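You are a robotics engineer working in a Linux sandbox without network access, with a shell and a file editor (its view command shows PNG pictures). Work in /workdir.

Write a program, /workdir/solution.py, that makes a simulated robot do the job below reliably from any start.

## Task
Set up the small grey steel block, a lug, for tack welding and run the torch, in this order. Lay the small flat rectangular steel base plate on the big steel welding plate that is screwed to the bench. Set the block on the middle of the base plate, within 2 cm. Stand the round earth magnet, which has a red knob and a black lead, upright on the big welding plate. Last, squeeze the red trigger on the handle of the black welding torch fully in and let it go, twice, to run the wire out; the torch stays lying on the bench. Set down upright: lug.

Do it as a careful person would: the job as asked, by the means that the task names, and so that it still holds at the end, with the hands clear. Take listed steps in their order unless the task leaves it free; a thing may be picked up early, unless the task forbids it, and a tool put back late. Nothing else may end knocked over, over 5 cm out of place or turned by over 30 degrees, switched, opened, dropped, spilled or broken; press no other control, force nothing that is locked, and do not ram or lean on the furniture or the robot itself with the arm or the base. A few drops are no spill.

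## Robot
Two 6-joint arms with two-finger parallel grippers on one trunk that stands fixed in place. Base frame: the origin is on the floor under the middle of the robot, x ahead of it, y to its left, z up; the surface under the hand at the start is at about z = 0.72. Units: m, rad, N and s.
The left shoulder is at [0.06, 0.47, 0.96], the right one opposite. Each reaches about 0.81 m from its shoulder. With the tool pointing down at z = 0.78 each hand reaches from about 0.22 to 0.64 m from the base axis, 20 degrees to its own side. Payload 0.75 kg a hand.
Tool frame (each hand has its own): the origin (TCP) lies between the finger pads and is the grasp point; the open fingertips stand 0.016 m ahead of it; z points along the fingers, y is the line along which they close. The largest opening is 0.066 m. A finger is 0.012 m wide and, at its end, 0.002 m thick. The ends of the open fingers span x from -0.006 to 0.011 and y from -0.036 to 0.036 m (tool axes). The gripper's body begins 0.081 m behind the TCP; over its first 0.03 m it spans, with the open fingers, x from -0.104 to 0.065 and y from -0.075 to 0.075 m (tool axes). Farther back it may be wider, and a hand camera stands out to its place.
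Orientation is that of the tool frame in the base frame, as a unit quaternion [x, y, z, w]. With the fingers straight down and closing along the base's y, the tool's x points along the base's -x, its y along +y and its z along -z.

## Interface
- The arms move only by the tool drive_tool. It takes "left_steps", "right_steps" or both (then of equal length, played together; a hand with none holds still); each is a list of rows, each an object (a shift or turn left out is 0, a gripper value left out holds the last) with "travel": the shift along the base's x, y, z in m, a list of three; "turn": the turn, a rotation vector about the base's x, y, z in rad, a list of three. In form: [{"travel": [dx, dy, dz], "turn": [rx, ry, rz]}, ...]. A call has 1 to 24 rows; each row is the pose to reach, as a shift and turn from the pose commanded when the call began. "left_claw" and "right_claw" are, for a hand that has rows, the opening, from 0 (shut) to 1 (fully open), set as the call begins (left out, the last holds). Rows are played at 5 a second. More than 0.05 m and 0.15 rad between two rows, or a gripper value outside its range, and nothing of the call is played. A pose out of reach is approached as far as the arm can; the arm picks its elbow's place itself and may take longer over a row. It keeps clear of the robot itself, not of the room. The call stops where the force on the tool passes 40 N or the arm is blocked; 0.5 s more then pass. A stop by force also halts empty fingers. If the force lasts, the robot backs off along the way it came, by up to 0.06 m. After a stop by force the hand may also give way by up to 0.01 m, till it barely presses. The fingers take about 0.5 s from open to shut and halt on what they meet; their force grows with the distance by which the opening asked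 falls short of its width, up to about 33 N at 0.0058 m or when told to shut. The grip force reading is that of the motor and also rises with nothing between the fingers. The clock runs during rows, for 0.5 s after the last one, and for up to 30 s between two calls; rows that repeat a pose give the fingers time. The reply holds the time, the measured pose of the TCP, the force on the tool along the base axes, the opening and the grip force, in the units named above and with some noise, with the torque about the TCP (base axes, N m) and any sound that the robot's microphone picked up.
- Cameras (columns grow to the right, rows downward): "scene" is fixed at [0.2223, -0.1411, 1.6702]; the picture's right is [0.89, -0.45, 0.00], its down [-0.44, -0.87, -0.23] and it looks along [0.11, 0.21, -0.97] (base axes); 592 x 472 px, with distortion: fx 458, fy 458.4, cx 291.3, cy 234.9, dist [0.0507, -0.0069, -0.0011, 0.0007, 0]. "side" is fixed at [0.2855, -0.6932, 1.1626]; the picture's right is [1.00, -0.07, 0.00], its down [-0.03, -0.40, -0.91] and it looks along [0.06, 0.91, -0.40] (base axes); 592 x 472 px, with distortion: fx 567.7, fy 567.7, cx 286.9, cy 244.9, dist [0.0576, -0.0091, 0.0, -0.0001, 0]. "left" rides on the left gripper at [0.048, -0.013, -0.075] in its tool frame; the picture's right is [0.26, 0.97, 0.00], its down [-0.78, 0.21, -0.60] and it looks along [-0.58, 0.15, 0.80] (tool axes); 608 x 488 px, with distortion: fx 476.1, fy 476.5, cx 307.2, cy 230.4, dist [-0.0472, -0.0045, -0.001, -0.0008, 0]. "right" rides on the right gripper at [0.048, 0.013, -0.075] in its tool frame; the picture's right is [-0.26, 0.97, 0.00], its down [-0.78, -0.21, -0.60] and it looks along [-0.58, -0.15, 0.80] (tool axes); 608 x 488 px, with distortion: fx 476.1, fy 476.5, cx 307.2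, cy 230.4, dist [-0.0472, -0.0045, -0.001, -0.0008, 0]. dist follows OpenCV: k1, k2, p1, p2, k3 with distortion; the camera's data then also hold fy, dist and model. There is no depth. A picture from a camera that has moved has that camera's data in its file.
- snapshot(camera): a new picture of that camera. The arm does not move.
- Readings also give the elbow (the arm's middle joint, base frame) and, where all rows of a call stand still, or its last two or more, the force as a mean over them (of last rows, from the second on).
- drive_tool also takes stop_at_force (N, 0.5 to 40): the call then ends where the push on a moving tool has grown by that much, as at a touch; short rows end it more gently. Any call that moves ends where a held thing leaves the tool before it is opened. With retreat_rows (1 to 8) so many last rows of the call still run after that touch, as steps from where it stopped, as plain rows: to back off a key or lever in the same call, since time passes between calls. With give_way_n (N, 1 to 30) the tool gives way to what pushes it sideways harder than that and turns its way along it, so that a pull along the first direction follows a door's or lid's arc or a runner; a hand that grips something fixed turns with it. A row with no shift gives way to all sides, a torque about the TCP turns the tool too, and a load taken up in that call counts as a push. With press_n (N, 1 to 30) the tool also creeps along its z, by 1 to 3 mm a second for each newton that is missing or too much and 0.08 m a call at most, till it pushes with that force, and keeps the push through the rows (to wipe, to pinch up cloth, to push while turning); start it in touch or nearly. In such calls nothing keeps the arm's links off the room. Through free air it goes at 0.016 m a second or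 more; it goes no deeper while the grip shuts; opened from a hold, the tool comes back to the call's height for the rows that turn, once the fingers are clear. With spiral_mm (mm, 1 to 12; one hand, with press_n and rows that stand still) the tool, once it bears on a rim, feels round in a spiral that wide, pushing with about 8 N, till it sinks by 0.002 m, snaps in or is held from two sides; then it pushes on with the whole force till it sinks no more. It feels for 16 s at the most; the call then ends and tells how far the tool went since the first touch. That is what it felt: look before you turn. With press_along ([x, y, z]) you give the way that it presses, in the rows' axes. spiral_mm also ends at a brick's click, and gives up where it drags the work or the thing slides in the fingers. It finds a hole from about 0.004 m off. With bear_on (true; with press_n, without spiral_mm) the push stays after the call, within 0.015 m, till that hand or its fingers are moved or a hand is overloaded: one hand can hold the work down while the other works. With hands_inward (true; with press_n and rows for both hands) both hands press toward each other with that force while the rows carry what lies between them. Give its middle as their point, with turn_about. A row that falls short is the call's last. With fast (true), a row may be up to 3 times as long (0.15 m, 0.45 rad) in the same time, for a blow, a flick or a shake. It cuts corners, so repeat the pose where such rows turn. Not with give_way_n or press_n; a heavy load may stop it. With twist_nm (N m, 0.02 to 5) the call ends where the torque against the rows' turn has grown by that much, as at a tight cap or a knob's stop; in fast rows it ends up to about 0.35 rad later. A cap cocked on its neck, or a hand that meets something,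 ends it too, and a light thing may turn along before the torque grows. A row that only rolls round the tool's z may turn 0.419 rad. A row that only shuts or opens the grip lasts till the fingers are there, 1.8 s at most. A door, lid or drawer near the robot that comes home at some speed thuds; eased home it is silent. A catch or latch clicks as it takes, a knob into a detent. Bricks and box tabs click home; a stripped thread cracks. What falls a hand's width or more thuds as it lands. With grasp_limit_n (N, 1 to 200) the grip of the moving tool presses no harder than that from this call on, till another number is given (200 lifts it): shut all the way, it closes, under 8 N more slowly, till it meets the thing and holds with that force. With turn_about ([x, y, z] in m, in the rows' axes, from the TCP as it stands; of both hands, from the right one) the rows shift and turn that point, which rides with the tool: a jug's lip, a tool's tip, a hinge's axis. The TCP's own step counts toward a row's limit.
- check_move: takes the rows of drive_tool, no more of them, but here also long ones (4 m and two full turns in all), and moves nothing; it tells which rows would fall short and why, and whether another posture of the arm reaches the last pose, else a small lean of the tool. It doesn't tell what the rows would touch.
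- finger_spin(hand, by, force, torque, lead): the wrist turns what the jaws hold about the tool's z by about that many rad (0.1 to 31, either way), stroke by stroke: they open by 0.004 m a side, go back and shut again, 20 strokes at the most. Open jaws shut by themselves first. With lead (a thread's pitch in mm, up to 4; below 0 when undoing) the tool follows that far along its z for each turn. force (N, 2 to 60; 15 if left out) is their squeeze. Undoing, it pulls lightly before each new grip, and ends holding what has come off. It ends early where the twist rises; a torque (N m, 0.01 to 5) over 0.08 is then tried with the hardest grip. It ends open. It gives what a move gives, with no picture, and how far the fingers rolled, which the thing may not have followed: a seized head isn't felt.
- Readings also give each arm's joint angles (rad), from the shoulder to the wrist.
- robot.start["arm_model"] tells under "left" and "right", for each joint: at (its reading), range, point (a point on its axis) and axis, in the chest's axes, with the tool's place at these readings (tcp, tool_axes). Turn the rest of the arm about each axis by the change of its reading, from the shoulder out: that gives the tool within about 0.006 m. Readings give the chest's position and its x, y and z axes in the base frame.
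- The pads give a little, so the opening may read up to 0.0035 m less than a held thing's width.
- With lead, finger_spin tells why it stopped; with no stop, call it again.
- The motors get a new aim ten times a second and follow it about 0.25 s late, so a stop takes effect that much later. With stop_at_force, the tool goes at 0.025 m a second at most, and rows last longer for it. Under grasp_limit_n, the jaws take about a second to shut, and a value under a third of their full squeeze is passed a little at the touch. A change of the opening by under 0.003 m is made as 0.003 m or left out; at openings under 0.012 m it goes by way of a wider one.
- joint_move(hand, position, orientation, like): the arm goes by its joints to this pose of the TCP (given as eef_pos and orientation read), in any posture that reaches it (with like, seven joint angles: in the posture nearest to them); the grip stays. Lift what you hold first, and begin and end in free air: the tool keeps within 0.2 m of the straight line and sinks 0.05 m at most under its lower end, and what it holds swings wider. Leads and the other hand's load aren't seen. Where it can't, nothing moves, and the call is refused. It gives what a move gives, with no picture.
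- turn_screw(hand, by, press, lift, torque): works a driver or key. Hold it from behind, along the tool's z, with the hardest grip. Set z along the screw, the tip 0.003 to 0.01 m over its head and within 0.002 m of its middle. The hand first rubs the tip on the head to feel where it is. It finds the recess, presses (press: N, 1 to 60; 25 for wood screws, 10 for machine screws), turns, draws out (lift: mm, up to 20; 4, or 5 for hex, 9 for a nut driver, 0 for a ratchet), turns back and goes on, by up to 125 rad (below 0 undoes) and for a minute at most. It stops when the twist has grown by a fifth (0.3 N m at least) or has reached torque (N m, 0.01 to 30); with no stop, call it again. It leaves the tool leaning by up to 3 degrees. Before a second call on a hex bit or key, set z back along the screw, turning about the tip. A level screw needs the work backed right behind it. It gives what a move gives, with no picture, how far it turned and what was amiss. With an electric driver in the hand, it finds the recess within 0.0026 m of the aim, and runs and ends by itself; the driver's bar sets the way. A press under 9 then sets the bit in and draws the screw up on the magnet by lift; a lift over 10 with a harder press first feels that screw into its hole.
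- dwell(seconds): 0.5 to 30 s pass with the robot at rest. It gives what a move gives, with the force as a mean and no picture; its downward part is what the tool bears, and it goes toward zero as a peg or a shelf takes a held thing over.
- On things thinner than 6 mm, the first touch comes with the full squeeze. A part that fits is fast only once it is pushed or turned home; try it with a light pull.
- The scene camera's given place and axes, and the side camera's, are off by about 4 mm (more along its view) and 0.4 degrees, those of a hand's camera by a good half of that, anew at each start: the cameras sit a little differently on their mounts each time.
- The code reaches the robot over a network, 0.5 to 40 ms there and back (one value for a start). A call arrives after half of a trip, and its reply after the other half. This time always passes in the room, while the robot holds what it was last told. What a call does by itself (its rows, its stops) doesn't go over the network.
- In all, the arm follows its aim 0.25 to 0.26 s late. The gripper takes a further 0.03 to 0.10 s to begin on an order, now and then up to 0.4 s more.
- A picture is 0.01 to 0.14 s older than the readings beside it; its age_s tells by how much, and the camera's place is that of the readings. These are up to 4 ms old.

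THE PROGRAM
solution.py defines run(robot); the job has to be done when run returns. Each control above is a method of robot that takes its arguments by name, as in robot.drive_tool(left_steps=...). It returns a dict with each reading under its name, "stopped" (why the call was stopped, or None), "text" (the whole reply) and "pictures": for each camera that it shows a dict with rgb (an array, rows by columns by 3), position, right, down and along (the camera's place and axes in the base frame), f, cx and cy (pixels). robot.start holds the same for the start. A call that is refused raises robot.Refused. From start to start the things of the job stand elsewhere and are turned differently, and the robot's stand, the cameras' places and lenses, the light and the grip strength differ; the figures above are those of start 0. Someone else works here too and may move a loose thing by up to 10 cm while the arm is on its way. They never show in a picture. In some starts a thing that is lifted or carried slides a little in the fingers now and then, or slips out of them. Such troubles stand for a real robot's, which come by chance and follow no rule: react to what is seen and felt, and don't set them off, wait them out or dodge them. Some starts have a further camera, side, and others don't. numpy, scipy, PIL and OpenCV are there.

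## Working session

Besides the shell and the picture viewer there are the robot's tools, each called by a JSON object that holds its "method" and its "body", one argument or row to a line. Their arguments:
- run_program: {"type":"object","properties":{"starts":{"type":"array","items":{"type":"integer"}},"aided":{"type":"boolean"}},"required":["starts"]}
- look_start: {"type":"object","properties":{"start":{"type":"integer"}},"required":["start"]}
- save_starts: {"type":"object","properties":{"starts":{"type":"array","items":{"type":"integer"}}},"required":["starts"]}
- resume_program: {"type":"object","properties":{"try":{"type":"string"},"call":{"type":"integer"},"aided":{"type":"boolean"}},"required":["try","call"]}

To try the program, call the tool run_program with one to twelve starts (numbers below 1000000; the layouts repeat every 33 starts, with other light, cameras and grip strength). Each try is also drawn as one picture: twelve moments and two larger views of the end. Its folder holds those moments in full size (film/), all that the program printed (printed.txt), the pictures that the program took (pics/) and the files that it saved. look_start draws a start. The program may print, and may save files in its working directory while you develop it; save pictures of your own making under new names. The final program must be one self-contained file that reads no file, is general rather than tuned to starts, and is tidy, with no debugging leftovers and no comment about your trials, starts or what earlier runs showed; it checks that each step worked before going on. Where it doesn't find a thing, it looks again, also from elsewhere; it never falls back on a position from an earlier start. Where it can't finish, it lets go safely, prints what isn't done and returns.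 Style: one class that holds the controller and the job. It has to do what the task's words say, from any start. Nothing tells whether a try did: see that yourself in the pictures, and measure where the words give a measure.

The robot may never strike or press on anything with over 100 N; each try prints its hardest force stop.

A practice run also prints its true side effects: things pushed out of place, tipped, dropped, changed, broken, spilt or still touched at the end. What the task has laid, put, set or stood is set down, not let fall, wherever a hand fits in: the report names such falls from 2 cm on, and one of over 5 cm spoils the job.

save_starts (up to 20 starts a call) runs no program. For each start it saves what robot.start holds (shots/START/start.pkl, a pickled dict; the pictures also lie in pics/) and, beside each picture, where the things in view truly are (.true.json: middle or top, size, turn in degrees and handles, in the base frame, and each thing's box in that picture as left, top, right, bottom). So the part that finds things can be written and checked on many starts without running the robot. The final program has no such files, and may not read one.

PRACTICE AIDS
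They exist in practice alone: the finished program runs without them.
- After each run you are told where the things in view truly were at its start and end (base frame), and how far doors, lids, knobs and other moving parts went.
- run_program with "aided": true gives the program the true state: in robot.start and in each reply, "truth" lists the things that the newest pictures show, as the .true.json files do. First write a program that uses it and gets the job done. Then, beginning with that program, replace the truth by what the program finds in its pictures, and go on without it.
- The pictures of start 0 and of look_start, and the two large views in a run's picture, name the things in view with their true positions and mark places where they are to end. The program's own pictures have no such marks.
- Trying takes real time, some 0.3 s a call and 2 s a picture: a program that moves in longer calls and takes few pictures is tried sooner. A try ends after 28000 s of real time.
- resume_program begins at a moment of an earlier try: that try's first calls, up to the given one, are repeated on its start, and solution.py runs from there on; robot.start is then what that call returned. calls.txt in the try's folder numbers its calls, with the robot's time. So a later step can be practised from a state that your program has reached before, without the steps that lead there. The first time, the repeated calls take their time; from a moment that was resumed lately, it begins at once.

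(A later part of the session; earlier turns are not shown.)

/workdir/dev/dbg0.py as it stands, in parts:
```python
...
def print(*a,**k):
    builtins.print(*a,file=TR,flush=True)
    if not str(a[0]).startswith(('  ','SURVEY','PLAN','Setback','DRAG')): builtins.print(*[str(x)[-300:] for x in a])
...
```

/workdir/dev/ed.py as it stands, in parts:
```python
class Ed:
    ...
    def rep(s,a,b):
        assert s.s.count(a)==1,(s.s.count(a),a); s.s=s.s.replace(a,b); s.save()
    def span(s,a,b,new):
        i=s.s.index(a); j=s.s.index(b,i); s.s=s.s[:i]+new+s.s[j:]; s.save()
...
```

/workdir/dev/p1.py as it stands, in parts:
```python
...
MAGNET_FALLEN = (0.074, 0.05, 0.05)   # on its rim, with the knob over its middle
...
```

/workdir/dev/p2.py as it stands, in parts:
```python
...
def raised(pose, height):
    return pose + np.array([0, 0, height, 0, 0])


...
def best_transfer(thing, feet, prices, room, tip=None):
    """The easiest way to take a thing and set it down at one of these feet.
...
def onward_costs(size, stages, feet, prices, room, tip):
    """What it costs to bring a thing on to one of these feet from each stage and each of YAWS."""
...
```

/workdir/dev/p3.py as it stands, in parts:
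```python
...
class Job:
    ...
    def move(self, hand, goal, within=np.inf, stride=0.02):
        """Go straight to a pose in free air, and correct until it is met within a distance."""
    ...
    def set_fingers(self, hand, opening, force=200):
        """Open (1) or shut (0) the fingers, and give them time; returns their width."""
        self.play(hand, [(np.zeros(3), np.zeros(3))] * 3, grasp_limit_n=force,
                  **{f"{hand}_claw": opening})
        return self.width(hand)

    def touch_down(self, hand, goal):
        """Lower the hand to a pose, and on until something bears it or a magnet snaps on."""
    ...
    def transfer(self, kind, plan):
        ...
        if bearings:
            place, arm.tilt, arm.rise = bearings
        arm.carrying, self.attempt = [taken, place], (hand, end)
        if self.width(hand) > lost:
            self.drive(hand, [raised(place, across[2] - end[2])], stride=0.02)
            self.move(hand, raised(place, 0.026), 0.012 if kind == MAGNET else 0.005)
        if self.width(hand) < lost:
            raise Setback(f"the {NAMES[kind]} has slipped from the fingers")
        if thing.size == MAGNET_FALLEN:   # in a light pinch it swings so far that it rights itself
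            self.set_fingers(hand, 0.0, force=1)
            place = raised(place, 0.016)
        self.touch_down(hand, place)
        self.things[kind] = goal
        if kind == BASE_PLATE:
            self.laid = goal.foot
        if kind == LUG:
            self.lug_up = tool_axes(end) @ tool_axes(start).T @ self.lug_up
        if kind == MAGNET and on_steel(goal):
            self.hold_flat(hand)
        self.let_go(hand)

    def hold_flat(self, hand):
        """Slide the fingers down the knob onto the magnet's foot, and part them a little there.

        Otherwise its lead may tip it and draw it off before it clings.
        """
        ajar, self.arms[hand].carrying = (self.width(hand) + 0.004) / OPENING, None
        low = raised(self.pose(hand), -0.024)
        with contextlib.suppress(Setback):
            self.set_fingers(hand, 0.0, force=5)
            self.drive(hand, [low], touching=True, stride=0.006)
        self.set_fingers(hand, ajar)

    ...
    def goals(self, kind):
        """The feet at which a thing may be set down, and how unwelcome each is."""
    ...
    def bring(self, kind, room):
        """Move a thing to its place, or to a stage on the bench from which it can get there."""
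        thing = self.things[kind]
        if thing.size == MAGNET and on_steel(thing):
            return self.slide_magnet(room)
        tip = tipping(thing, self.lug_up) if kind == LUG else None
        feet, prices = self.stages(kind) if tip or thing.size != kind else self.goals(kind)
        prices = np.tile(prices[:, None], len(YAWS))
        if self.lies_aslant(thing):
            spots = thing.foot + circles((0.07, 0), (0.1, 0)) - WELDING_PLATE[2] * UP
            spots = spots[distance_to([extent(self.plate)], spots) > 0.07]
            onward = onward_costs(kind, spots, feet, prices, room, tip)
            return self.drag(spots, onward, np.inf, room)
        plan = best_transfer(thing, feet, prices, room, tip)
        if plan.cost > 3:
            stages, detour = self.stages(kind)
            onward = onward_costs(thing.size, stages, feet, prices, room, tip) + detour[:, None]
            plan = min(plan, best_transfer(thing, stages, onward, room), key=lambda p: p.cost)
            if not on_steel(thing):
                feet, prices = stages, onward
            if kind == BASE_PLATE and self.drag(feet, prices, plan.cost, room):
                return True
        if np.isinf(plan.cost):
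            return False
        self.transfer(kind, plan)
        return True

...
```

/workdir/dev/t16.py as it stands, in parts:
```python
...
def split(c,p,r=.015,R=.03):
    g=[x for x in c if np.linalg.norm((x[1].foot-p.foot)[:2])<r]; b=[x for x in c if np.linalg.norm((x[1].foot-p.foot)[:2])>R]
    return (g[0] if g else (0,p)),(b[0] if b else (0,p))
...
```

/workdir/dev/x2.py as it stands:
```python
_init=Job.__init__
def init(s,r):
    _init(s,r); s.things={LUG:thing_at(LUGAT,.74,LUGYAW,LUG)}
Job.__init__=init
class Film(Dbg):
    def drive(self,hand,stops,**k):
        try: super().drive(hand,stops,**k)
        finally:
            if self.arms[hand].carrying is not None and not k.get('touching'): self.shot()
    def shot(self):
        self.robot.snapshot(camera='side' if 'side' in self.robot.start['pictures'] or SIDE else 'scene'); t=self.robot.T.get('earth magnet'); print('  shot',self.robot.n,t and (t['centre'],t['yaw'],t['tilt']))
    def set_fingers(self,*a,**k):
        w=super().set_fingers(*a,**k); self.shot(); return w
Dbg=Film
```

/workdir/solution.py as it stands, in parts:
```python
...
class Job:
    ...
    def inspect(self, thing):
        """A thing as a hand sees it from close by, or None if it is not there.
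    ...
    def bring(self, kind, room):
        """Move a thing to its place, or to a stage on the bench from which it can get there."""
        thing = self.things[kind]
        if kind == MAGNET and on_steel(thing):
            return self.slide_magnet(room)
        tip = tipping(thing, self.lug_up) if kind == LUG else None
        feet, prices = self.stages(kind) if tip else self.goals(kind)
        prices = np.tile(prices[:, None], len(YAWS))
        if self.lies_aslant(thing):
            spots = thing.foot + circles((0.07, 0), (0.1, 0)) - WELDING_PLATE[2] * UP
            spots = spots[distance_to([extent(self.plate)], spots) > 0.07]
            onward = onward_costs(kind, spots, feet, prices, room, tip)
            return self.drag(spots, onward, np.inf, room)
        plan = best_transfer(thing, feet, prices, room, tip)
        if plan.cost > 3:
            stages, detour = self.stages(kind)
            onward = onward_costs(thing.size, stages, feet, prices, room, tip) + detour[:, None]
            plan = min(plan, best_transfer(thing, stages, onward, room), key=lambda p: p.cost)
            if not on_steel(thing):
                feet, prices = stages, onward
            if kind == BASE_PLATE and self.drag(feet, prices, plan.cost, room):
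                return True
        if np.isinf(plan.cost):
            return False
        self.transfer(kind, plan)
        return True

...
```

{"method": "resume_program", "body": {
  "try": "065_start280",
  "call": 216,
  "aided": true
}}

```text
start 280: the program ran to its end; ended at 1363 s after 232 calls; force stops 0; side effects: none; picture: runs/070_start280/film.png
truly, at the start (base frame, m): steel base plate middle [0.286, 0.053, 0.724], turned -85.0 degrees; welding plate top [0.65, 0.24, 0.732], turned -90.0 degrees; steel lug middle [0.427, 0.246, 0.735], turned 153.0 degrees; steel base plate top top [0.286, 0.053, 0.728], turned -85.0 degrees; earth magnet middle [0.624, -0.145, 0.743], turned -90.0 degrees; torch trigger middle [0.544, -0.206, 0.735], slid to -0.0 (shut 0.0, open 0.005); welding torch middle [0.535, -0.186, 0.735], turned -90.0 degrees; pliers middle [0.652, 0.477, 0.728], turned 5.0 degrees; bench grinder start button middle [0.672, -0.249, 0.765], slid to -0.0 (shut 0.0, open 0.005)
truly, at the end (base frame, m): steel base plate middle [0.59, 0.341, 0.736], turned -40.0 degrees; welding plate top [0.65, 0.24, 0.732], turned -90.0 degrees; steel lug middle [0.598, 0.34, 0.755], turned 109.0 degrees; steel base plate top top [0.59, 0.341, 0.74], turned -40.0 degrees; earth magnet middle [0.566, 0.159, 0.755], turned -100.0 degrees; torch trigger middle [0.537, -0.208, 0.735], slid to -0.0 (shut 0.0, open 0.005)
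truly, parts that move: torch trigger slides from 0 (shut) to 5 (open) mm: -0 at the start, -0 to 5 on the way, -0 at the end; bench grinder start button slides from 0 (shut) to 5 (open) mm: -0 at the start, -0 to -0 on the way, -0 at the end; bench grinder stop button slides from 0 (shut) to 5 (open) mm: -0 at the start, -0 to -0 on the way, -0 at the end; drive wheel turns from 0 (shut) to 360 (open) degrees: 0 at the start, 0 to 0 on the way, 0 at the end; welder power switch turns from 0 (shut) to 90 (open) degrees: 90 at the start, 90 to 90 on the way, 90 at the end; current dial turns from -60 (shut) to 60 (open) degrees: 0 at the start, 0 to 0 on the way, 0 at the end; trigger mode switch turns from 0 (shut) to 90 (open) degrees: 0 at the start, 0 to 0 on the way, 0 at the end
The job is done.
real 681 calls 229 clock 1363.4
```

```bash
cd /workdir; cp runs/046_start247/solution.py solution.py; d=$(ls -d runs/*_start280 | tail -1); cat > dev/mt.sh <<'E'
grep -v "SURVEY.*\(torch\|steel\)\|top \|sight (0.1,\|sight (0.04,\| [lr] to (\|inspect.*(0.04, 0.02" $1/trace.txt | cut -c1-170
E
sh dev/mt.sh $d | head -90
```

```text
SURVEY #3 earth magnet  (278.6,-65.4,720) 0.0 0.61/0.29 (614.6,-605.5,720) 0.0
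PLAN earth magnet left cost 1.0 turn 80 lean -30 goal (555.9,173.1,732) 30.0
  #15 sight (0.05, 0.05, 0.046) (278.6,-65.4,720) 0.0 -> None share 0.20 tilt [-0.   1.4 -0. ] rise 1.8 mount 0.98
Setback: the hand does not see the thing as it was.
SURVEY #18 earth magnet  (272.2,-66.8,720) 0.0 0.69/0.34 (614.4,-614.9,720) 0.0
  #21 sight (0.074, 0.05, 0.05) (272.2,-66.8,720) 0.0 -> (286.7,-63.1,720) 24.6  share 0.38 tilt [ 0.2 -0.5  0. ] rise 5.4 mount 0.81
SURVEY inspect (272.2,-66.8,720) 0.0 ('(286.7,-63.1,720) 24.6', (0.074, 0.05, 0.05), None)
PLAN earth magnet right cost 7.1 turn 0 lean 0 goal (460.0,-200.0,720) 20.0
  #33 sight (0.074, 0.05, 0.05) (286.7,-63.1,720) 24.6 -> (285.6,-61.0,720) 25.6  share 1.00 tilt [ 0.   0.2 -0. ] rise 5.5 mount 0.83
  #36 sight (0.074, 0.05, 0.05) (285.6,-61.0,720) 25.6 -> (286.5,-75.4,720) 32.1  share 0.99 tilt [-0.7  1.2 -0. ] rise 2.0 mount 0.86
  #39 sight (0.074, 0.05, 0.05) (286.5,-75.4,720) 32.1 -> None share 0.29 tilt [-0.7  1.2 -0. ] rise 2.0 mount 0.89
  #41 fingers 0.0 w 0.0 grip 20.1 at (290.1,-75.3,747.4) 32.1 -0.1 None
  shot 42 ([0.326, -0.078, 0.742], -103.0, 105)
Setback: the fingers shut to 0.0 m.
  #43 fingers 1.0 w 65.3 grip 0.0 at (288.6,-74.2,747.4) 31.9 -0.2 None
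  shot 44 ([0.333, -0.093, 0.742], -86.0, 105)
SURVEY #47 earth magnet  (314.2,-101.5,720) 0.0 0.75/0.34 (614.4,-614.9,720) 0.0
  #49 sight (0.074, 0.05, 0.05) (314.2,-101.5,720) 0.0 -> (323.9,-98.5,720) 6.2  share 0.28 tilt [ 0.1 -0.3  0. ] rise 3.7 mount 0.89
SURVEY inspect (314.2,-101.5,720) 0.0 ('(323.9,-98.5,720) 6.2', (0.074, 0.05, 0.05), None)
PLAN earth magnet right cost 7.0 turn 0 lean 0 goal (460.0,-200.0,720) 10.0
  #60 sight (0.074, 0.05, 0.05) (323.9,-98.5,720) 6.2 -> (328.6,-96.6,720) 4.6  share 1.00 tilt [-0.   0.1  0. ] rise 4.5 mount 0.89
  #63 sight (0.074, 0.05, 0.05) (328.6,-96.6,720) 4.6 -> (324.4,-102.6,720) 2.5  share 0.50 tilt [-0.1 -0.2 -0. ] rise 9.0 mount 0.96
  #65 sight (0.074, 0.05, 0.05) (324.4,-102.6,720) 2.5 -> (321.8,-102.7,720) 1.5  share 0.79 tilt [-0.1  0.5  0. ] rise 3.1 mount 0.96
  #67 fingers 0.0 w 32.8 grip 25.9 at (324.6,-101.4,751.2) 1.5 0.4 None
  shot 68 ([0.334, -0.108, 0.746], -87.0, 90)
  shot 71 ([0.329, -0.112, 0.756], -91.0, 58)
  shot 73 ([0.469, -0.202, 0.758], -83.0, 59)
  shot 75 ([0.47, -0.206, 0.754], -82.0, 58)
  #76 fingers 0.0 w 32.1 grip 2.3 at (465.0,-199.7,776.8) 10.4 0.0 None
  shot 77 ([0.47, -0.207, 0.753], -86.0, 59)
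  #86 fingers 1.0 w 65.7 grip 0.0 at (471.0,-196.6,755.2) 9.9 1.2 None
  shot 87 ([0.481, -0.214, 0.746], -98.0, 84)
SURVEY #91 earth magnet  (476.3,-216.7,720) 0.0 0.86/0.29 (615.4,-614.2,720) 0.0
PLAN earth magnet right cost 10.8 turn 260 lean -30 goal (430.0,10.0,720) 0.0
  #102 sight (0.05, 0.05, 0.046) (476.3,-216.7,720) 0.0 -> (478.4,-222.5,720) -0.0  share 1.00 tilt [-0.2 -0.2  0. ] rise 7.6 mount 0.96
  #105 sight (0.05, 0.05, 0.046) (478.4,-222.5,720) -0.0 -> (471.5,-217.8,720) -0.0  share 0.76 tilt [-0.  0.  0.] rise 5.4 mount 0.96
  #107 sight (0.05, 0.05, 0.046) (471.5,-217.8,720) -0.0 -> (471.1,-217.0,720) 0.0  share 0.97 tilt [0.2 0.3 0. ] rise 4.7 mount 0.96
  #109 fingers 0.0 w 31.3 grip 26.5 at (469.6,-220.8,757.7) -99.8 -29.9 None
  shot 110 ([0.473, -0.22, 0.743], -149.0, 0)
  shot 113 ([0.472, -0.219, 0.773], -149.0, 1)
  shot 116 ([0.434, -0.001, 0.79], -148.0, 1)
  shot 118 ([0.431, 0.005, 0.769], -149.0, 1)
  #125 fingers 1.0 w 65.9 grip 0.2 at (430.3,7.0,761.7) -100.5 -30.7 None
  shot 126 ([0.431, -0.007, 0.743], -102.0, 0)
SURVEY #132 earth magnet  (428.8,-0.9,720) 0.0 0.85/0.34 (614.4,-614.9,720) 0.0
PLAN earth magnet left cost 1.1 turn 100 lean -30 goal (555.9,173.1,732) 10.0
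  #141 sight (0.05, 0.05, 0.046) (428.8,-0.9,720) 0.0 -> (429.7,0.6,720) 0.0  share 1.00 tilt [0.3 1.5 0. ] rise 5.2 mount 1.00
  #146 sight (0.05, 0.05, 0.046) (429.7,0.6,720) 0.0 -> (431.6,-0.1,720) 0.0  share 1.00 tilt [0.4 1.3 0. ] rise 3.1 mount 1.00
  #148 sight (0.05, 0.05, 0.046) (431.6,-0.1,720) 0.0 -> (432.0,-0.4,720) 0.0  share 1.00 tilt [0.3 1.  0. ] rise 2.8 mount 1.00
  #150 fingers 0.0 w 31.3 grip 25.5 at (431.1,4.4,757.8) 100.0 -30.1 None
  shot 151 ([0.431, -0.007, 0.743], -101.0, 0)
  shot 156 ([0.43, -0.006, 0.779], -101.0, 0)
  shot 161 ([0.555, 0.162, 0.792], -92.0, 1)
  shot 163 ([0.557, 0.169, 0.782], -92.0, 0)
  #169 fingers 0.0 w 31.7 grip 6.1 at (559.4,177.5,771.4) 110.5 -30.8 None
  shot 170 ([0.562, 0.168, 0.755], -92.0, 0)
  #173 fingers 0.5348484848484848 w 35.9 grip 0.6 at (565.2,174.9,762.5) 111.0 -32.4 None
  shot 174 ([0.567, 0.159, 0.755], -100.0, 0)
  #175 fingers 1.0 w 65.7 grip 0.1 at (566.2,176.2,762.9) 111.0 -32.3 None
  shot 176 ([0.566, 0.159, 0.755], -100.0, 0)
SURVEY #183 earth magnet  (563.9,166.1,732) 0.0 0.81/0.44 (614.4,-614.9,720) 0.0
PLAN push torch False (561.3,-206.7,720) 270.7 (561.5,-213.2,720) 272.8
  #196 sight (0.055, 0.042, 0.03) (561.3,-206.7,720) 270.7 -> (557.3,-208.6,720) 274.6  share 0.79 tilt [ 0.1  3.2 -0. ] rise 4.8 mount 1.00
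  #199 sight (0.055, 0.042, 0.03) (557.3,-208.6,720) 274.6 -> (554.8,-205.9,720) 275.0  share 0.76 tilt [0.7 4.6 0. ] rise 4.0 mount 1.00
  #204 fingers 0.0 w 37.6 grip 25.4 at (547.6,-213.9,745.8) -84.8 -20.4 click
  shot 205 ([0.566, 0.159, 0.755], -100.0, 0)
  #206 fingers 1.0 w 65.3 grip 0.1 at (547.9,-214.4,744.8) -84.7 -20.3 None
  shot 207 ([0.566, 0.159, 0.755], -100.0, 0)
  #208 fingers 0.0 w 37.4 grip 25.4 at (548.0,-214.5,744.5) -84.6 -20.3 click
  shot 209 ([0.566, 0.159, 0.755], -100.0, 0)
  #210 fingers 1.0 w 65.7 grip 0.0 at (547.7,-214.8,743.8) -84.6 -20.3 None
  shot 211 ([0.566, 0.159, 0.755], -100.0, 0)
  #212 fingers 1.0 w 65.7 grip 0.1 at (547.7,-214.9,743.6) -84.6 -20.2 None
  shot 213 ([0.566, 0.159, 0.755], -100.0, 0)
SURVEY #221 earth magnet  (563.8,165.3,732) 0.0 0.82/0.39 (613.4,-615.6,720) 0.0
The job is done.
real 681 calls 229 clock 1363.4
```

```bash
cd /workdir/dev; python - <<'E'
from ed import Ed
e=Ed('p3.py')
e.rep('self.stages(kind) if tip or thing.size != kind else self.goals(kind)','self.stages(kind) if tip else self.goals(kind)')
e.rep('''        plan = best_transfer(thing, feet, prices, room, tip)
        if plan.cost > 3:
            stages, detour = self.stages(kind)
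            onward = onward_costs(thing.size, stages, feet, prices, room, tip) + detour[:, None]
''','''        plan = best_transfer(thing, feet, prices, room, tip)
        if thing.size == MAGNET_FALLEN:   # it is stood up on the bench first
            plan.cost = np.inf
        if plan.cost > 3:
            stages, detour = self.stages(kind)
            size = thing.size if tip else kind
            onward = onward_costs(size, stages, feet, prices, room, tip) + detour[:, None]
''')
e.rep('''        if thing.size == MAGNET_FALLEN:   # in a light pinch it swings so far that it rights itself
            self.set_fingers(hand, 0.0, force=1)
            place = raised(place, 0.016)
        self.touch_down(hand, place)
''','''        if thing.size == MAGNET_FALLEN:
            self.swing_upright(hand, place)
        else:
            self.touch_down(hand, place)
''')
e.rep('''    def hold_flat(self, hand):''','''    def swing_upright(self, hand, place):
        """In a light pinch a fallen magnet swings so far that it rights itself when let go."""
        self.move(hand, raised(place, 0.04))
        self.set_fingers(hand, 0.0, force=1)
        self.move(hand, raised(place, 0.024), stride=0.006)

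    def hold_flat(self, hand):''')
E
(cat p1.py p1b.py p2.py p3.py dbg0.py x2.py; echo 'ROUNDS=7; LUGAT=(.598,.34); LUGYAW=1.9; SIDE=True; STEPS.pop(TORCH_HANDLE)') > ../solution.py; wc -l ../runs/067_start280/calls.txt ../runs/068_start280/calls.txt; tail -3 ../runs/068_start280/calls.txt;  tail -3 ../runs/067_start280/calls.txt
```

```text
  232 ../runs/067_start280/calls.txt
  413 ../runs/068_start280/calls.txt
  645 total
411 1373.3 s snapshot
412 1380.4 s drive_tool
413 1382.1 s drive_tool
230 708.5 s drive_tool
231 708.6 s snapshot
232 708.6 s snapshot
```

{"method": "resume_program", "body": {
  "try": "067_start280",
  "call": 230,
  "aided": true
}}

```text
start 280: the program ran to its end; ended at 1158 s after 140 calls; force stops 1, the hardest at 40 N; side effects: none; picture: runs/071_start280/film.png
truly, at the start (base frame, m): steel base plate middle [0.286, 0.053, 0.724], turned -85.0 degrees; welding plate top [0.65, 0.24, 0.732], turned -90.0 degrees; steel lug middle [0.427, 0.246, 0.735], turned 153.0 degrees; steel base plate top top [0.286, 0.053, 0.728], turned -85.0 degrees; earth magnet middle [0.624, -0.145, 0.743], turned -90.0 degrees; torch trigger middle [0.544, -0.206, 0.735], slid to -0.0 (shut 0.0, open 0.005); welding torch middle [0.535, -0.186, 0.735], turned -90.0 degrees; pliers middle [0.652, 0.477, 0.728], turned 5.0 degrees; bench grinder start button middle [0.672, -0.249, 0.765], slid to -0.0 (shut 0.0, open 0.005)
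truly, at the end (base frame, m): steel base plate middle [0.59, 0.341, 0.736], turned -40.0 degrees; welding plate top [0.65, 0.24, 0.732], turned -90.0 degrees; steel lug middle [0.598, 0.34, 0.755], turned 109.0 degrees; steel base plate top top [0.59, 0.341, 0.74], turned -40.0 degrees; earth magnet middle [0.566, 0.097, 0.755], turned -62.0 degrees; torch trigger middle [0.544, -0.206, 0.735], slid to -0.0 (shut 0.0, open 0.005)
truly, parts that move: torch trigger slides from 0 (shut) to 5 (open) mm: -0 at the start, -0 to -0 on the way, -0 at the end; bench grinder start button slides from 0 (shut) to 5 (open) mm: -0 at the start, -0 to -0 on the way, -0 at the end; drive wheel turns from 0 (shut) to 360 (open) degrees: 0 at the start, 0 to 0 on the way, 0 at the end; bench grinder stop button slides from 0 (shut) to 5 (open) mm: -0 at the start, -0 to -0 on the way, -0 at the end; bench scale tare button slides from 0 (shut) to 2 (open) mm: -0 at the start, -0 to -0 on the way, -0 at the end
The job is done.
real 421 calls 137 clock 1158.0
```

```bash
cd /workdir; d=$(ls -d runs/*_start280 | tail -1); sh dev/mt.sh $d | head -90
```

```text
SURVEY #3 earth magnet  (371.0,-100.1,720) 0.0 0.59/0.00 []
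PLAN earth magnet left cost 2.4 turn 280 lean 40 goal (556.1,143.1,732) 10.0
  #14 sight (0.05, 0.05, 0.046) (371.0,-100.1,720) 0.0 -> None share 0.26 tilt [ 0.   1.6 -0. ] rise 1.6 mount 0.99
Setback: the hand does not see the thing as it was.
SURVEY #18 earth magnet  (365.3,-103.5,720) 0.0 0.59/0.34 (614.4,-614.9,720) 0.0
  #21 sight (0.074, 0.05, 0.05) (365.3,-103.5,720) 0.0 -> (377.4,-101.8,720) 33.7  share 0.31 tilt [-0. -0.  0.] rise 5.3 mount 0.85
SURVEY inspect (365.3,-103.5,720) 0.0 ('(377.4,-101.8,720) 33.7', (0.074, 0.05, 0.05), None)
PLAN earth magnet right cost 11.1 turn 0 lean 10 goal (400.0,-50.0,720) 40.0
  #33 sight (0.074, 0.05, 0.05) (377.4,-101.8,720) 33.7 -> (373.0,-96.1,720) 36.6  share 1.00 tilt [0.1 0.2 0. ] rise 2.6 mount 0.92
  #36 sight (0.074, 0.05, 0.05) (373.0,-96.1,720) 36.6 -> (390.5,-107.8,720) 31.5  share 0.98 tilt [-0.4  0.7 -0. ] rise 0.5 mount 0.92
  #38 sight (0.074, 0.05, 0.05) (390.5,-107.8,720) 31.5 -> (396.3,-117.4,720) 41.2  share 0.72 tilt [-0.6  0.9 -0. ] rise 1.1 mount 0.92
  #40 fingers 0.0 w 31.3 grip 25.6 at (398.5,-119.4,747.9) 41.1 9.7 None
  shot 41 ([0.41, -0.123, 0.742], -57.0, 103)
  shot 44 ([0.409, -0.124, 0.769], -56.0, 103)
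  shot 47 ([0.416, -0.05, 0.776], -57.0, 104)
  shot 49 ([0.414, -0.052, 0.77], -57.0, 104)
  shot 51 ([0.414, -0.051, 0.784], -57.0, 103)
Setback: the right hand stopped in row 4 (right hand): the held thing left the tool; the commanded pose is now the measured one.
  #57 fingers 1.0 w 64.5 grip 0.1 at (405.6,-29.8,786.1) 40.8 13.8 None
  shot 58 ([0.435, -0.067, 0.743], -59.0, 0)
SURVEY #65 earth magnet  (425.2,-74.5,720) 0.0 0.84/0.39 (613.4,-615.6,720) 0.0
  #70 sight (0.074, 0.05, 0.05) (425.2,-74.5,720) 0.0 -> (435.4,-72.0,720) 0.0 (0.05, 0.05, 0.046) share 0.42 tilt [0.3 0.2 0. ] rise 5.9 mount 0.92
SURVEY inspect (425.2,-74.5,720) 0.0 ('(435.4,-72.0,720) 0.0', (0.05, 0.05, 0.046), None)
PLAN earth magnet left cost 2.9 turn 330 lean 50 goal (556.3,113.1,732) -330.0
  #87 sight (0.05, 0.05, 0.046) (435.4,-72.0,720) 0.0 -> (431.2,-71.7,720) 0.0  share 0.93 tilt [-0.   2.1 -0. ] rise 6.6 mount 1.00
  #92 sight (0.05, 0.05, 0.046) (431.2,-71.7,720) 0.0 -> (431.2,-71.6,720) 0.0  share 0.92 tilt [-0.2  1.1 -0. ] rise 3.3 mount 1.00
  #94 sight (0.05, 0.05, 0.046) (431.2,-71.6,720) 0.0 -> (431.2,-71.5,720) 0.0  share 0.93 tilt [-0.4  0.9 -0. ] rise 3.0 mount 1.00
  #96 fingers 0.0 w 31.3 grip 26.7 at (431.5,-71.7,763.1) -29.9 50.2 None
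  shot 97 ([0.434, -0.077, 0.743], -59.0, 0)
  shot 103 ([0.393, -0.049, 0.778], -57.0, 7)
  shot 106 ([0.555, 0.107, 0.776], -28.0, 7)
  shot 108 ([0.563, 0.111, 0.773], -28.0, 7)
  #113 fingers 0.0 w 31.5 grip 6.5 at (557.9,106.0,783.7) -0.4 51.2 None
  shot 114 ([0.563, 0.104, 0.755], -29.0, 0)
  #117 fingers 0.5348484848484848 w 35.7 grip 0.0 at (559.5,101.2,771.7) -0.7 52.3 None
  shot 118 ([0.566, 0.097, 0.755], -62.0, 0)
  #119 fingers 1.0 w 65.7 grip 0.0 at (559.4,101.4,771.5) -0.6 52.2 None
  shot 120 ([0.566, 0.097, 0.755], -62.0, 0)
SURVEY #125 earth magnet  (558.8,103.5,732) 0.0 0.80/0.31 (615.0,-615.8,720) 0.0
  #129 sight (0.074, 0.05, 0.05) (558.8,103.5,732) 0.0 -> (564.3,103.1,732) 0.0 (0.05, 0.05, 0.046) share 0.34 tilt [0.6 0.2 0. ] rise 3.2 mount 1.00
SURVEY inspect (558.8,103.5,732) 0.0 ('(564.3,103.1,732) 0.0', (0.05, 0.05, 0.046), None)
The job is done.
real 421 calls 137 clock 1158.0
```

```bash
cd /workdir/dev; python - <<'E'
from ed import Ed
e=Ed('p3.py')
e.span('    def swing_upright(self','    def hold_flat','''    def swing_upright(self, hand, place):
        """In a light pinch a fallen magnet swings so far that it rights itself when let go."""
        self.move(hand, raised(place, 0.022), 0.004, stride=0.006)
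        with contextlib.suppress(Setback):
            self.set_fingers(hand, 0.0, force=3)

''')
E
(cat p1.py p1b.py p2.py p3.py dbg0.py x2.py; echo 'ROUNDS=7; LUGAT=(.598,.34); LUGYAW=1.9; SIDE=True; STEPS.pop(TORCH_HANDLE)') > ../solution.py
```

```text
(no output)
```

{"method": "resume_program", "body": {
  "try": "068_start280",
  "call": 413,
  "aided": true
}}

```text
start 280: the program ran to its end; ended at 2185 s after 240 calls; force stops 4, the hardest at 40 N; side effects: earth magnet was let fall 4 cm into its place; picture: runs/072_start280/film.png
truly, at the start (base frame, m): steel base plate middle [0.286, 0.053, 0.724], turned -85.0 degrees; welding plate top [0.65, 0.24, 0.732], turned -90.0 degrees; steel lug middle [0.427, 0.246, 0.735], turned 153.0 degrees; steel base plate top top [0.286, 0.053, 0.728], turned -85.0 degrees; earth magnet middle [0.624, -0.145, 0.743], turned -90.0 degrees; torch trigger middle [0.544, -0.206, 0.735], slid to -0.0 (shut 0.0, open 0.005); welding torch middle [0.535, -0.186, 0.735], turned -90.0 degrees; pliers middle [0.652, 0.477, 0.728], turned 5.0 degrees; bench grinder start button middle [0.672, -0.249, 0.765], slid to -0.0 (shut 0.0, open 0.005)
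truly, at the end (base frame, m): steel base plate middle [0.59, 0.341, 0.736], turned -40.0 degrees; welding plate top [0.65, 0.24, 0.732], turned -90.0 degrees; steel lug middle [0.598, 0.34, 0.755], turned 109.0 degrees; steel base plate top top [0.59, 0.341, 0.74], turned -40.0 degrees; earth magnet middle [0.54, 0.107, 0.755], turned -66.0 degrees; torch trigger middle [0.544, -0.207, 0.735], slid to -0.0 (shut 0.0, open 0.005)
truly, parts that move: torch trigger slides from 0 (shut) to 5 (open) mm: -0 at the start, -0 to -0 on the way, -0 at the end; bench grinder start button slides from 0 (shut) to 5 (open) mm: -0 at the start, -0 to -0 on the way, -0 at the end; bench grinder stop button slides from 0 (shut) to 5 (open) mm: -0 at the start, -0 to -0 on the way, -0 at the end; drive wheel turns from 0 (shut) to 360 (open) degrees: 0 at the start, 0 to 0 on the way, 0 at the end; welder power switch turns from 0 (shut) to 90 (open) degrees: 90 at the start, 90 to 90 on the way, 90 at the end; current dial turns from -60 (shut) to 60 (open) degrees: 0 at the start, 0 to 0 on the way, 0 at the end
The job is done.
real 932 calls 237 clock 2185.2
```

```bash
cd /workdir; cp runs/046_start247/solution.py solution.py; d=$(ls -d runs/*_start280 | tail -1); sh dev/mt.sh $d | head -90
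```

```text
SURVEY #3 earth magnet  (408.9,-149.4,720) 0.0 0.62/0.21 (614.6,-605.5,720) 0.0
PLAN earth magnet right cost 9.9 turn 280 lean -30 goal (430.0,40.0,720) -30.0
  #13 sight (0.05, 0.05, 0.046) (408.9,-149.4,720) 0.0 -> None share 0.32 tilt [0. 0. 0.] rise 0.0 mount 0.92
Setback: the hand does not see the thing as it was.
SURVEY #16 earth magnet  (405.4,-154.1,720) 0.0 0.66/0.34 (614.4,-614.9,720) 0.0
  #19 sight (0.074, 0.05, 0.05) (405.4,-154.1,720) 0.0 -> (414.2,-159.8,720) 41.5  share 0.27 tilt [ 0.5 -0.1  0. ] rise -2.0 mount 0.96
SURVEY inspect (405.4,-154.1,720) 0.0 ('(414.2,-159.8,720) 41.5', (0.074, 0.05, 0.05), None)
PLAN earth magnet right cost 11.1 turn 0 lean 10 goal (400.0,-50.0,720) 40.0
  #31 sight (0.074, 0.05, 0.05) (414.2,-159.8,720) 41.5 -> (409.5,-155.3,720) 41.6  share 0.47 tilt [ 0.3  0.2 -0. ] rise 4.3 mount 0.96
  #34 sight (0.074, 0.05, 0.05) (409.5,-155.3,720) 41.6 -> None share 0.28 tilt [ 0.3  0.2 -0. ] rise 4.3 mount 0.96
  #36 sight (0.074, 0.05, 0.05) (409.5,-155.3,720) 41.6 -> None share 0.24 tilt [ 0.3  0.2 -0. ] rise 4.3 mount 0.96
  #38 fingers 0.0 w 47.0 grip 25.5 at (410.4,-153.7,748.4) 41.7 10.0 None
  shot 39 ([0.405, -0.163, 0.746], -144.0, 94)
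Setback: the fingers shut to 0.047 m.
  #40 fingers 1.0 w 65.9 grip 0.1 at (409.3,-153.8,747.7) 41.6 10.1 None
  shot 41 ([0.405, -0.165, 0.747], -138.0, 90)
SURVEY #44 earth magnet  (394.4,-152.7,720) 0.0 0.69/0.34 (614.4,-614.9,720) 0.0
  #47 sight (0.074, 0.05, 0.05) (394.4,-152.7,720) 0.0 -> (404.6,-148.8,720) -44.6  share 0.41 tilt [1.  0.2 0. ] rise 4.3 mount 0.96
SURVEY inspect (394.4,-152.7,720) 0.0 ('(404.6,-148.8,720) -44.6', (0.074, 0.05, 0.05), None)
PLAN earth magnet right cost 10.4 turn 180 lean -30 goal (430.0,40.0,720) 40.0
  #59 sight (0.074, 0.05, 0.05) (404.6,-148.8,720) -44.6 -> (403.7,-143.9,720) -42.7  share 0.88 tilt [0.8 0.8 0. ] rise 1.1 mount 0.96
  #62 sight (0.074, 0.05, 0.05) (403.7,-143.9,720) -42.7 -> (399.8,-140.3,720) -45.5  share 0.95 tilt [1.9 1.6 0. ] rise -1.6 mount 0.96
  #64 sight (0.074, 0.05, 0.05) (399.8,-140.3,720) -45.5 -> (405.1,-135.8,720) -60.4  share 0.93 tilt [1.5 1.3 0. ] rise -2.5 mount 0.96
  #69 fingers 0.0 w 32.5 grip 26.3 at (401.9,-132.0,743.1) 119.3 -30.2 None
  shot 70 ([0.405, -0.157, 0.743], -157.0, 106)
  shot 74 ([0.404, -0.156, 0.771], -153.0, 86)
  shot 80 ([0.449, 0.032, 0.785], -52.0, 82)
  shot 82 ([0.449, 0.035, 0.766], -52.0, 82)
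  shot 84 ([0.448, 0.035, 0.764], -51.0, 82)
  #85 fingers 0.0 w 32.1 grip 3.8 at (424.6,35.9,768.3) -139.6 -29.8 None
  shot 86 ([0.446, 0.032, 0.758], -58.0, 79)
  #88 fingers 1.0 w 65.9 grip 0.1 at (425.4,37.9,771.7) -139.5 -30.2 None
  shot 89 ([0.447, 0.022, 0.751], -80.0, 69)
SURVEY #96 earth magnet  (439.1,-11.1,720) 0.0 0.81/0.34 (614.4,-614.9,720) 0.0
PLAN earth magnet left cost 1.3 turn 150 lean -30 goal (556.2,143.0,732) -30.0
  #117 sight (0.05, 0.05, 0.046) (439.1,-11.1,720) 0.0 -> (440.6,-9.4,720) 0.0  share 1.00 tilt [0.3 1.9 0. ] rise 4.6 mount 1.00
  #122 sight (0.05, 0.05, 0.046) (440.6,-9.4,720) 0.0 -> (442.0,-10.3,720) 0.0  share 1.00 tilt [0.2 1.6 0. ] rise 2.1 mount 1.00
  #124 sight (0.05, 0.05, 0.046) (442.0,-10.3,720) 0.0 -> (442.3,-10.1,720) 0.0  share 1.00 tilt [0.1 1.4 0. ] rise 2.0 mount 1.00
  #126 fingers 0.0 w 31.3 grip 25.7 at (435.4,-5.4,755.3) 150.2 -30.0 None
  shot 127 ([0.442, -0.015, 0.743], -103.0, 0)
  shot 132 ([0.441, -0.012, 0.783], -105.0, 2)
  shot 146 ([0.503, 0.056, 0.796], -155.0, 23)
Setback: the left hand stopped in row 19 (left hand): the force on the tool passed its limit at 40 N (the readings are from after the stop); the commanded pose is now the
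  shot 148 ([0.501, 0.057, 0.794], -155.0, 22)
Setback: the left hand stopped in row 19 (left hand): the force on the tool passed its limit at 40 N (the readings are from after the stop); the commanded pose is now the
  shot 150 ([0.499, 0.057, 0.789], -155.0, 22)
Setback: the left hand stopped in row 19 (left hand): the force on the tool passed its limit at 40 N (the readings are from after the stop); the commanded pose is now the
  #157 fingers 1.0 w 65.5 grip 0.0 at (503.1,58.1,772.5) 107.1 -33.2 None
  shot 158 ([0.491, 0.037, 0.751], 126.0, 64)
SURVEY #165 earth magnet  (429.3,28.0,720) 0.0 0.66/0.34 (614.4,-614.9,720) 0.0
  #167 sight (0.074, 0.05, 0.05) (429.3,28.0,720) 0.0 -> (435.8,22.8,720) -0.0 (0.05, 0.05, 0.046) share 0.41 tilt [0.  0.9 0. ] rise 4.6 mount 1.00
SURVEY inspect (429.3,28.0,720) 0.0 ('(435.8,22.8,720) -0.0', (0.05, 0.05, 0.046), None)
PLAN earth magnet left cost 0.9 turn 310 lean 20 goal (555.8,203.0,732) 0.0
  #178 sight (0.05, 0.05, 0.046) (435.8,22.8,720) -0.0 -> (434.4,22.4,720) -0.0  share 0.73 tilt [-0.3  0.8  0. ] rise 4.0 mount 1.00
  #183 sight (0.05, 0.05, 0.046) (434.4,22.4,720) -0.0 -> (434.5,22.8,720) -0.0  share 0.84 tilt [-0.2  1.   0. ] rise 2.6 mount 1.00
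  #185 sight (0.05, 0.05, 0.046) (434.5,22.8,720) -0.0 -> (434.7,23.1,720) 0.0  share 0.92 tilt [-0.   1.2  0. ] rise 2.2 mount 1.00
  #188 fingers 0.0 w 38.0 grip 25.8 at (438.0,19.9,761.8) -50.6 19.9 None
  shot 189 ([0.441, 0.018, 0.743], -61.0, 0)
  shot 195 ([0.409, 0.059, 0.785], -59.0, 1)
  shot 197 ([0.54, 0.11, 0.755], -68.0, 0)
Setback: the left hand stopped in row 24 (left hand): the force on the tool passed its limit at 40 N (the readings are from after the stop); the commanded pose is now the
  shot 200 ([0.54, 0.107, 0.755], -66.0, 0)
  #212 fingers 1.0 w 65.9 grip 0.1 at (563.2,202.1,752.2) -49.2 20.9 None
  shot 213 ([0.54, 0.107, 0.755], -66.0, 0)
  #222 sight (0.055, 0.042, 0.03) (561.6,-207.1,720) 277.1 -> (561.2,-200.3,720) 276.4  share 0.69 tilt [ 0.   0.9 -0. ] rise -2.2 mount 0.99
SURVEY inspect (561.6,-207.1,720) 277.1 ('(561.2,-200.3,720) 276.4', (0.055, 0.042, 0.03), None)
SURVEY #222 earth magnet  (532.7,113.8,732) 0.0 0.82/0.34 (614.4,-614.9,720) 0.0
  #228 sight (0.074, 0.05, 0.05) (532.7,113.8,732) 0.0 -> (538.6,112.3,732) -0.0 (0.05, 0.05, 0.046) share 0.35 tilt [-0.3  0.9  0. ] rise 2.5 mount 1.00
SURVEY inspect (532.7,113.8,732) 0.0 ('(538.6,112.3,732) -0.0', (0.05, 0.05, 0.046), None)
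The job is done.
real 932 calls 237 clock 2185.2
```

```bash
cd /workdir; python - <<'E'
import re,glob,collections
H=collections.Counter(); rows=[]
for f in sorted(glob.glob('runs/0[2-7]*/trace.txt')):
    L=open(f).read().split('\n'); mag=False
    for i,l in enumerate(L):
        if l.startswith('PLAN') and 'draw in' not in l: mag='magnet' in l; first=True
        m=re.search(r'#(\d+) fingers 0.0 w ([\d.]+) grip ([\d.]+)',l)
        if m and mag and first and float(m.group(3))>15:
            first=False; w=float(m.group(2)); H[round(w)]+=1
            if 34.5<w<42:
                j=next((k for k in range(i,len(L)) if L[k].startswith('SURVEY') and 'earth magnet' in L[k]),len(L)-1)
                pl=[x for x in L[:i] if x.startswith('PLAN')][-1]
                rows.append((f.split('/')[1],m.group(1),w,pl[5:],[x[:60] for x in L[i:j] if x.startswith(('Setback','PLAN'))],L[j][20:60]))
print(sorted(H.items()))
for r in rows: print(r)
E
```

```text
[(0, 2), (29, 1), (31, 96), (32, 11), (33, 2), (37, 16), (38, 7), (47, 1), (52, 1), (58, 1), (59, 1)]
('021_start14', '122', 37.1, 'earth magnet right cost 10.6 turn 10 lean 50 goal (370.0,40.0,720) 10.0', ['Setback: the fingers shut to 0.0371 m.'], 'gnet  (596.1,-46.2,720) 0.0 0.87/0.00 []')
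('021_start14', '155', 37.1, 'earth magnet right cost 12.0 turn 10 lean 50 goal (370.0,40.0,720) 10.0', ['Setback: the fingers shut to 0.0371 m.'], 'gnet  (596.4,-50.3,720) 0.0 0.82/0.00 []')
('021_start14', '185', 36.7, 'earth magnet right cost 12.9 turn 10 lean 50 goal (370.0,40.0,720) 10.0', ['Setback: the fingers shut to 0.0367 m.'], 'gnet  (596.7,-55.5,720) 0.0 0.79/0.00 []')
('021_start14', '217', 37.4, 'earth magnet right cost 13.4 turn 10 lean 50 goal (370.0,40.0,720) 10.0', ['Setback: the fingers shut to 0.0374 m.'], 'gnet  (599.5,-64.6,720) 0.0 0.82/0.00 []')
('022_start14', '184', 37.1, 'earth magnet right cost 10.6 turn 10 lean 50 goal (370.0,40.0,720) 10.0', ['PLAN slide right [-13.7 -68.9   0.    0.    0. ]'], 'gnet  None 0.40/0.00 []')
('022_start14', '223', 37.4, 'earth magnet right cost 8.7 turn 0 lean 40 goal (370.0,10.0,720) 10.0', ['PLAN slide right [-159.7    6.     0.     0.     0. ]'], 'gnet  (438.0,-114.9,720) 0.0 0.92/0.00 [')
('024_start14', '19', 36.7, 'earth magnet right cost 10.6 turn 10 lean 50 goal (370.0,40.0,720) 10.0', [], 'net  (365.3,43.7,720) 0.0 0.86/0.00 []')
('024_start14', '54', 37.4, 'earth magnet left cost 0.3 turn 70 lean -20 goal (507.0,166.0,732) 30.0', [], 'net  (508.5,169.6,732) 0.0 0.76/0.00 []')
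('032_start47', '159', 37.0, 'earth magnet right cost 14.7 turn 10 lean 50 goal (400.0,70.0,720) 80.0', [], 'gnet  (420.3,54.6,720) 0.0 0.84/0.00 []')
('032_start47', '241', 37.4, 'earth magnet left cost 0.7 turn 120 lean -20 goal (515.5,162.2,732) 0.0', ['Setback: the left hand stopped in row 23 (left hand): the fo'], 'gnet  (493.9,80.5,720) 0.0 0.83/0.00 []')
('032_start47', '278', 37.4, 'earth magnet left cost 0.8 turn 310 lean 20 goal (545.7,192.0,732) 0.0', [], 'gnet  (558.2,181.5,732) 0.0 0.93/0.00 []')
('034_start80', '99', 37.3, 'earth magnet right cost 14.9 turn 10 lean 50 goal (400.0,70.0,720) 20.0', [], 'gnet  (408.3,69.0,720) 0.0 0.96/0.00 []')
('034_start80', '138', 37.5, 'earth magnet left cost 0.3 turn 100 lean -10 goal (514.9,191.1,732) 10.0', [], 'gnet  (524.2,194.6,732) 0.0 0.84/0.00 []')
('038_start113', '127', 36.7, 'earth magnet right cost 13.7 turn 10 lean 50 goal (400.0,70.0,720) 20.0', [], 'gnet  (394.4,56.0,720) 0.0 0.95/0.00 []')
('038_start14', '138', 37.1, 'earth magnet right cost 14.0 turn 10 lean 50 goal (400.0,100.0,720) 20.0', [], 'gnet  (399.3,70.1,720) 0.0 0.92/0.00 []')
('038_start146', '124', 37.3, 'earth magnet right cost 14.7 turn 10 lean 50 goal (400.0,70.0,720) 20.0', [], 'gnet  (404.2,61.7,720) 0.0 0.90/0.00 []')
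('038_start80', '128', 37.5, 'earth magnet right cost 14.8 turn 10 lean 50 goal (400.0,70.0,720) 20.0', [], 'gnet  (405.2,68.9,720) 0.0 0.95/0.00 []')
('038_start80', '172', 37.5, 'earth magnet left cost 0.3 turn 100 lean -10 goal (514.9,191.1,732) 10.0', [], 'gnet  (520.3,205.8,732) 0.0 0.90/0.00 []')
('065_start280', '195', 38.0, 'earth magnet right cost 11.6 turn 20 lean 30 goal (430.0,40.0,720) 30.0', [], 'gnet  (278.2,-64.3,720) 0.0 0.65/0.29 (6')
('065_start346', '89', 37.4, 'earth magnet right cost 12.5 turn 10 lean 40 goal (430.0,10.0,720) 10.0', [], 'gnet  (448.1,-14.8,720) 0.0 0.85/0.00 []')
('065_start412', '159', 38.1, 'earth magnet right cost 15.0 turn 10 lean 50 goal (460.0,40.0,720) 10.0', ['Setback: the earth magnet has slipped from the fingers.'], 'gnet  (490.6,17.6,720) 0.0 0.77/0.00 []')
('065_start445', '117', 38.3, 'earth magnet right cost 11.9 turn 20 lean 30 goal (430.0,10.0,720) 10.0', [], 'gnet  (437.7,10.8,720) 0.0 0.85/0.00 []')
('072_start280', '188', 38.0, 'earth magnet left cost 0.9 turn 310 lean 20 goal (555.8,203.0,732) 0.0', ['Setback: the left hand stopped in row 24 (left hand): the fo'], 'gnet  (532.7,113.8,732) 0.0 0.82/0.34 (6')
```

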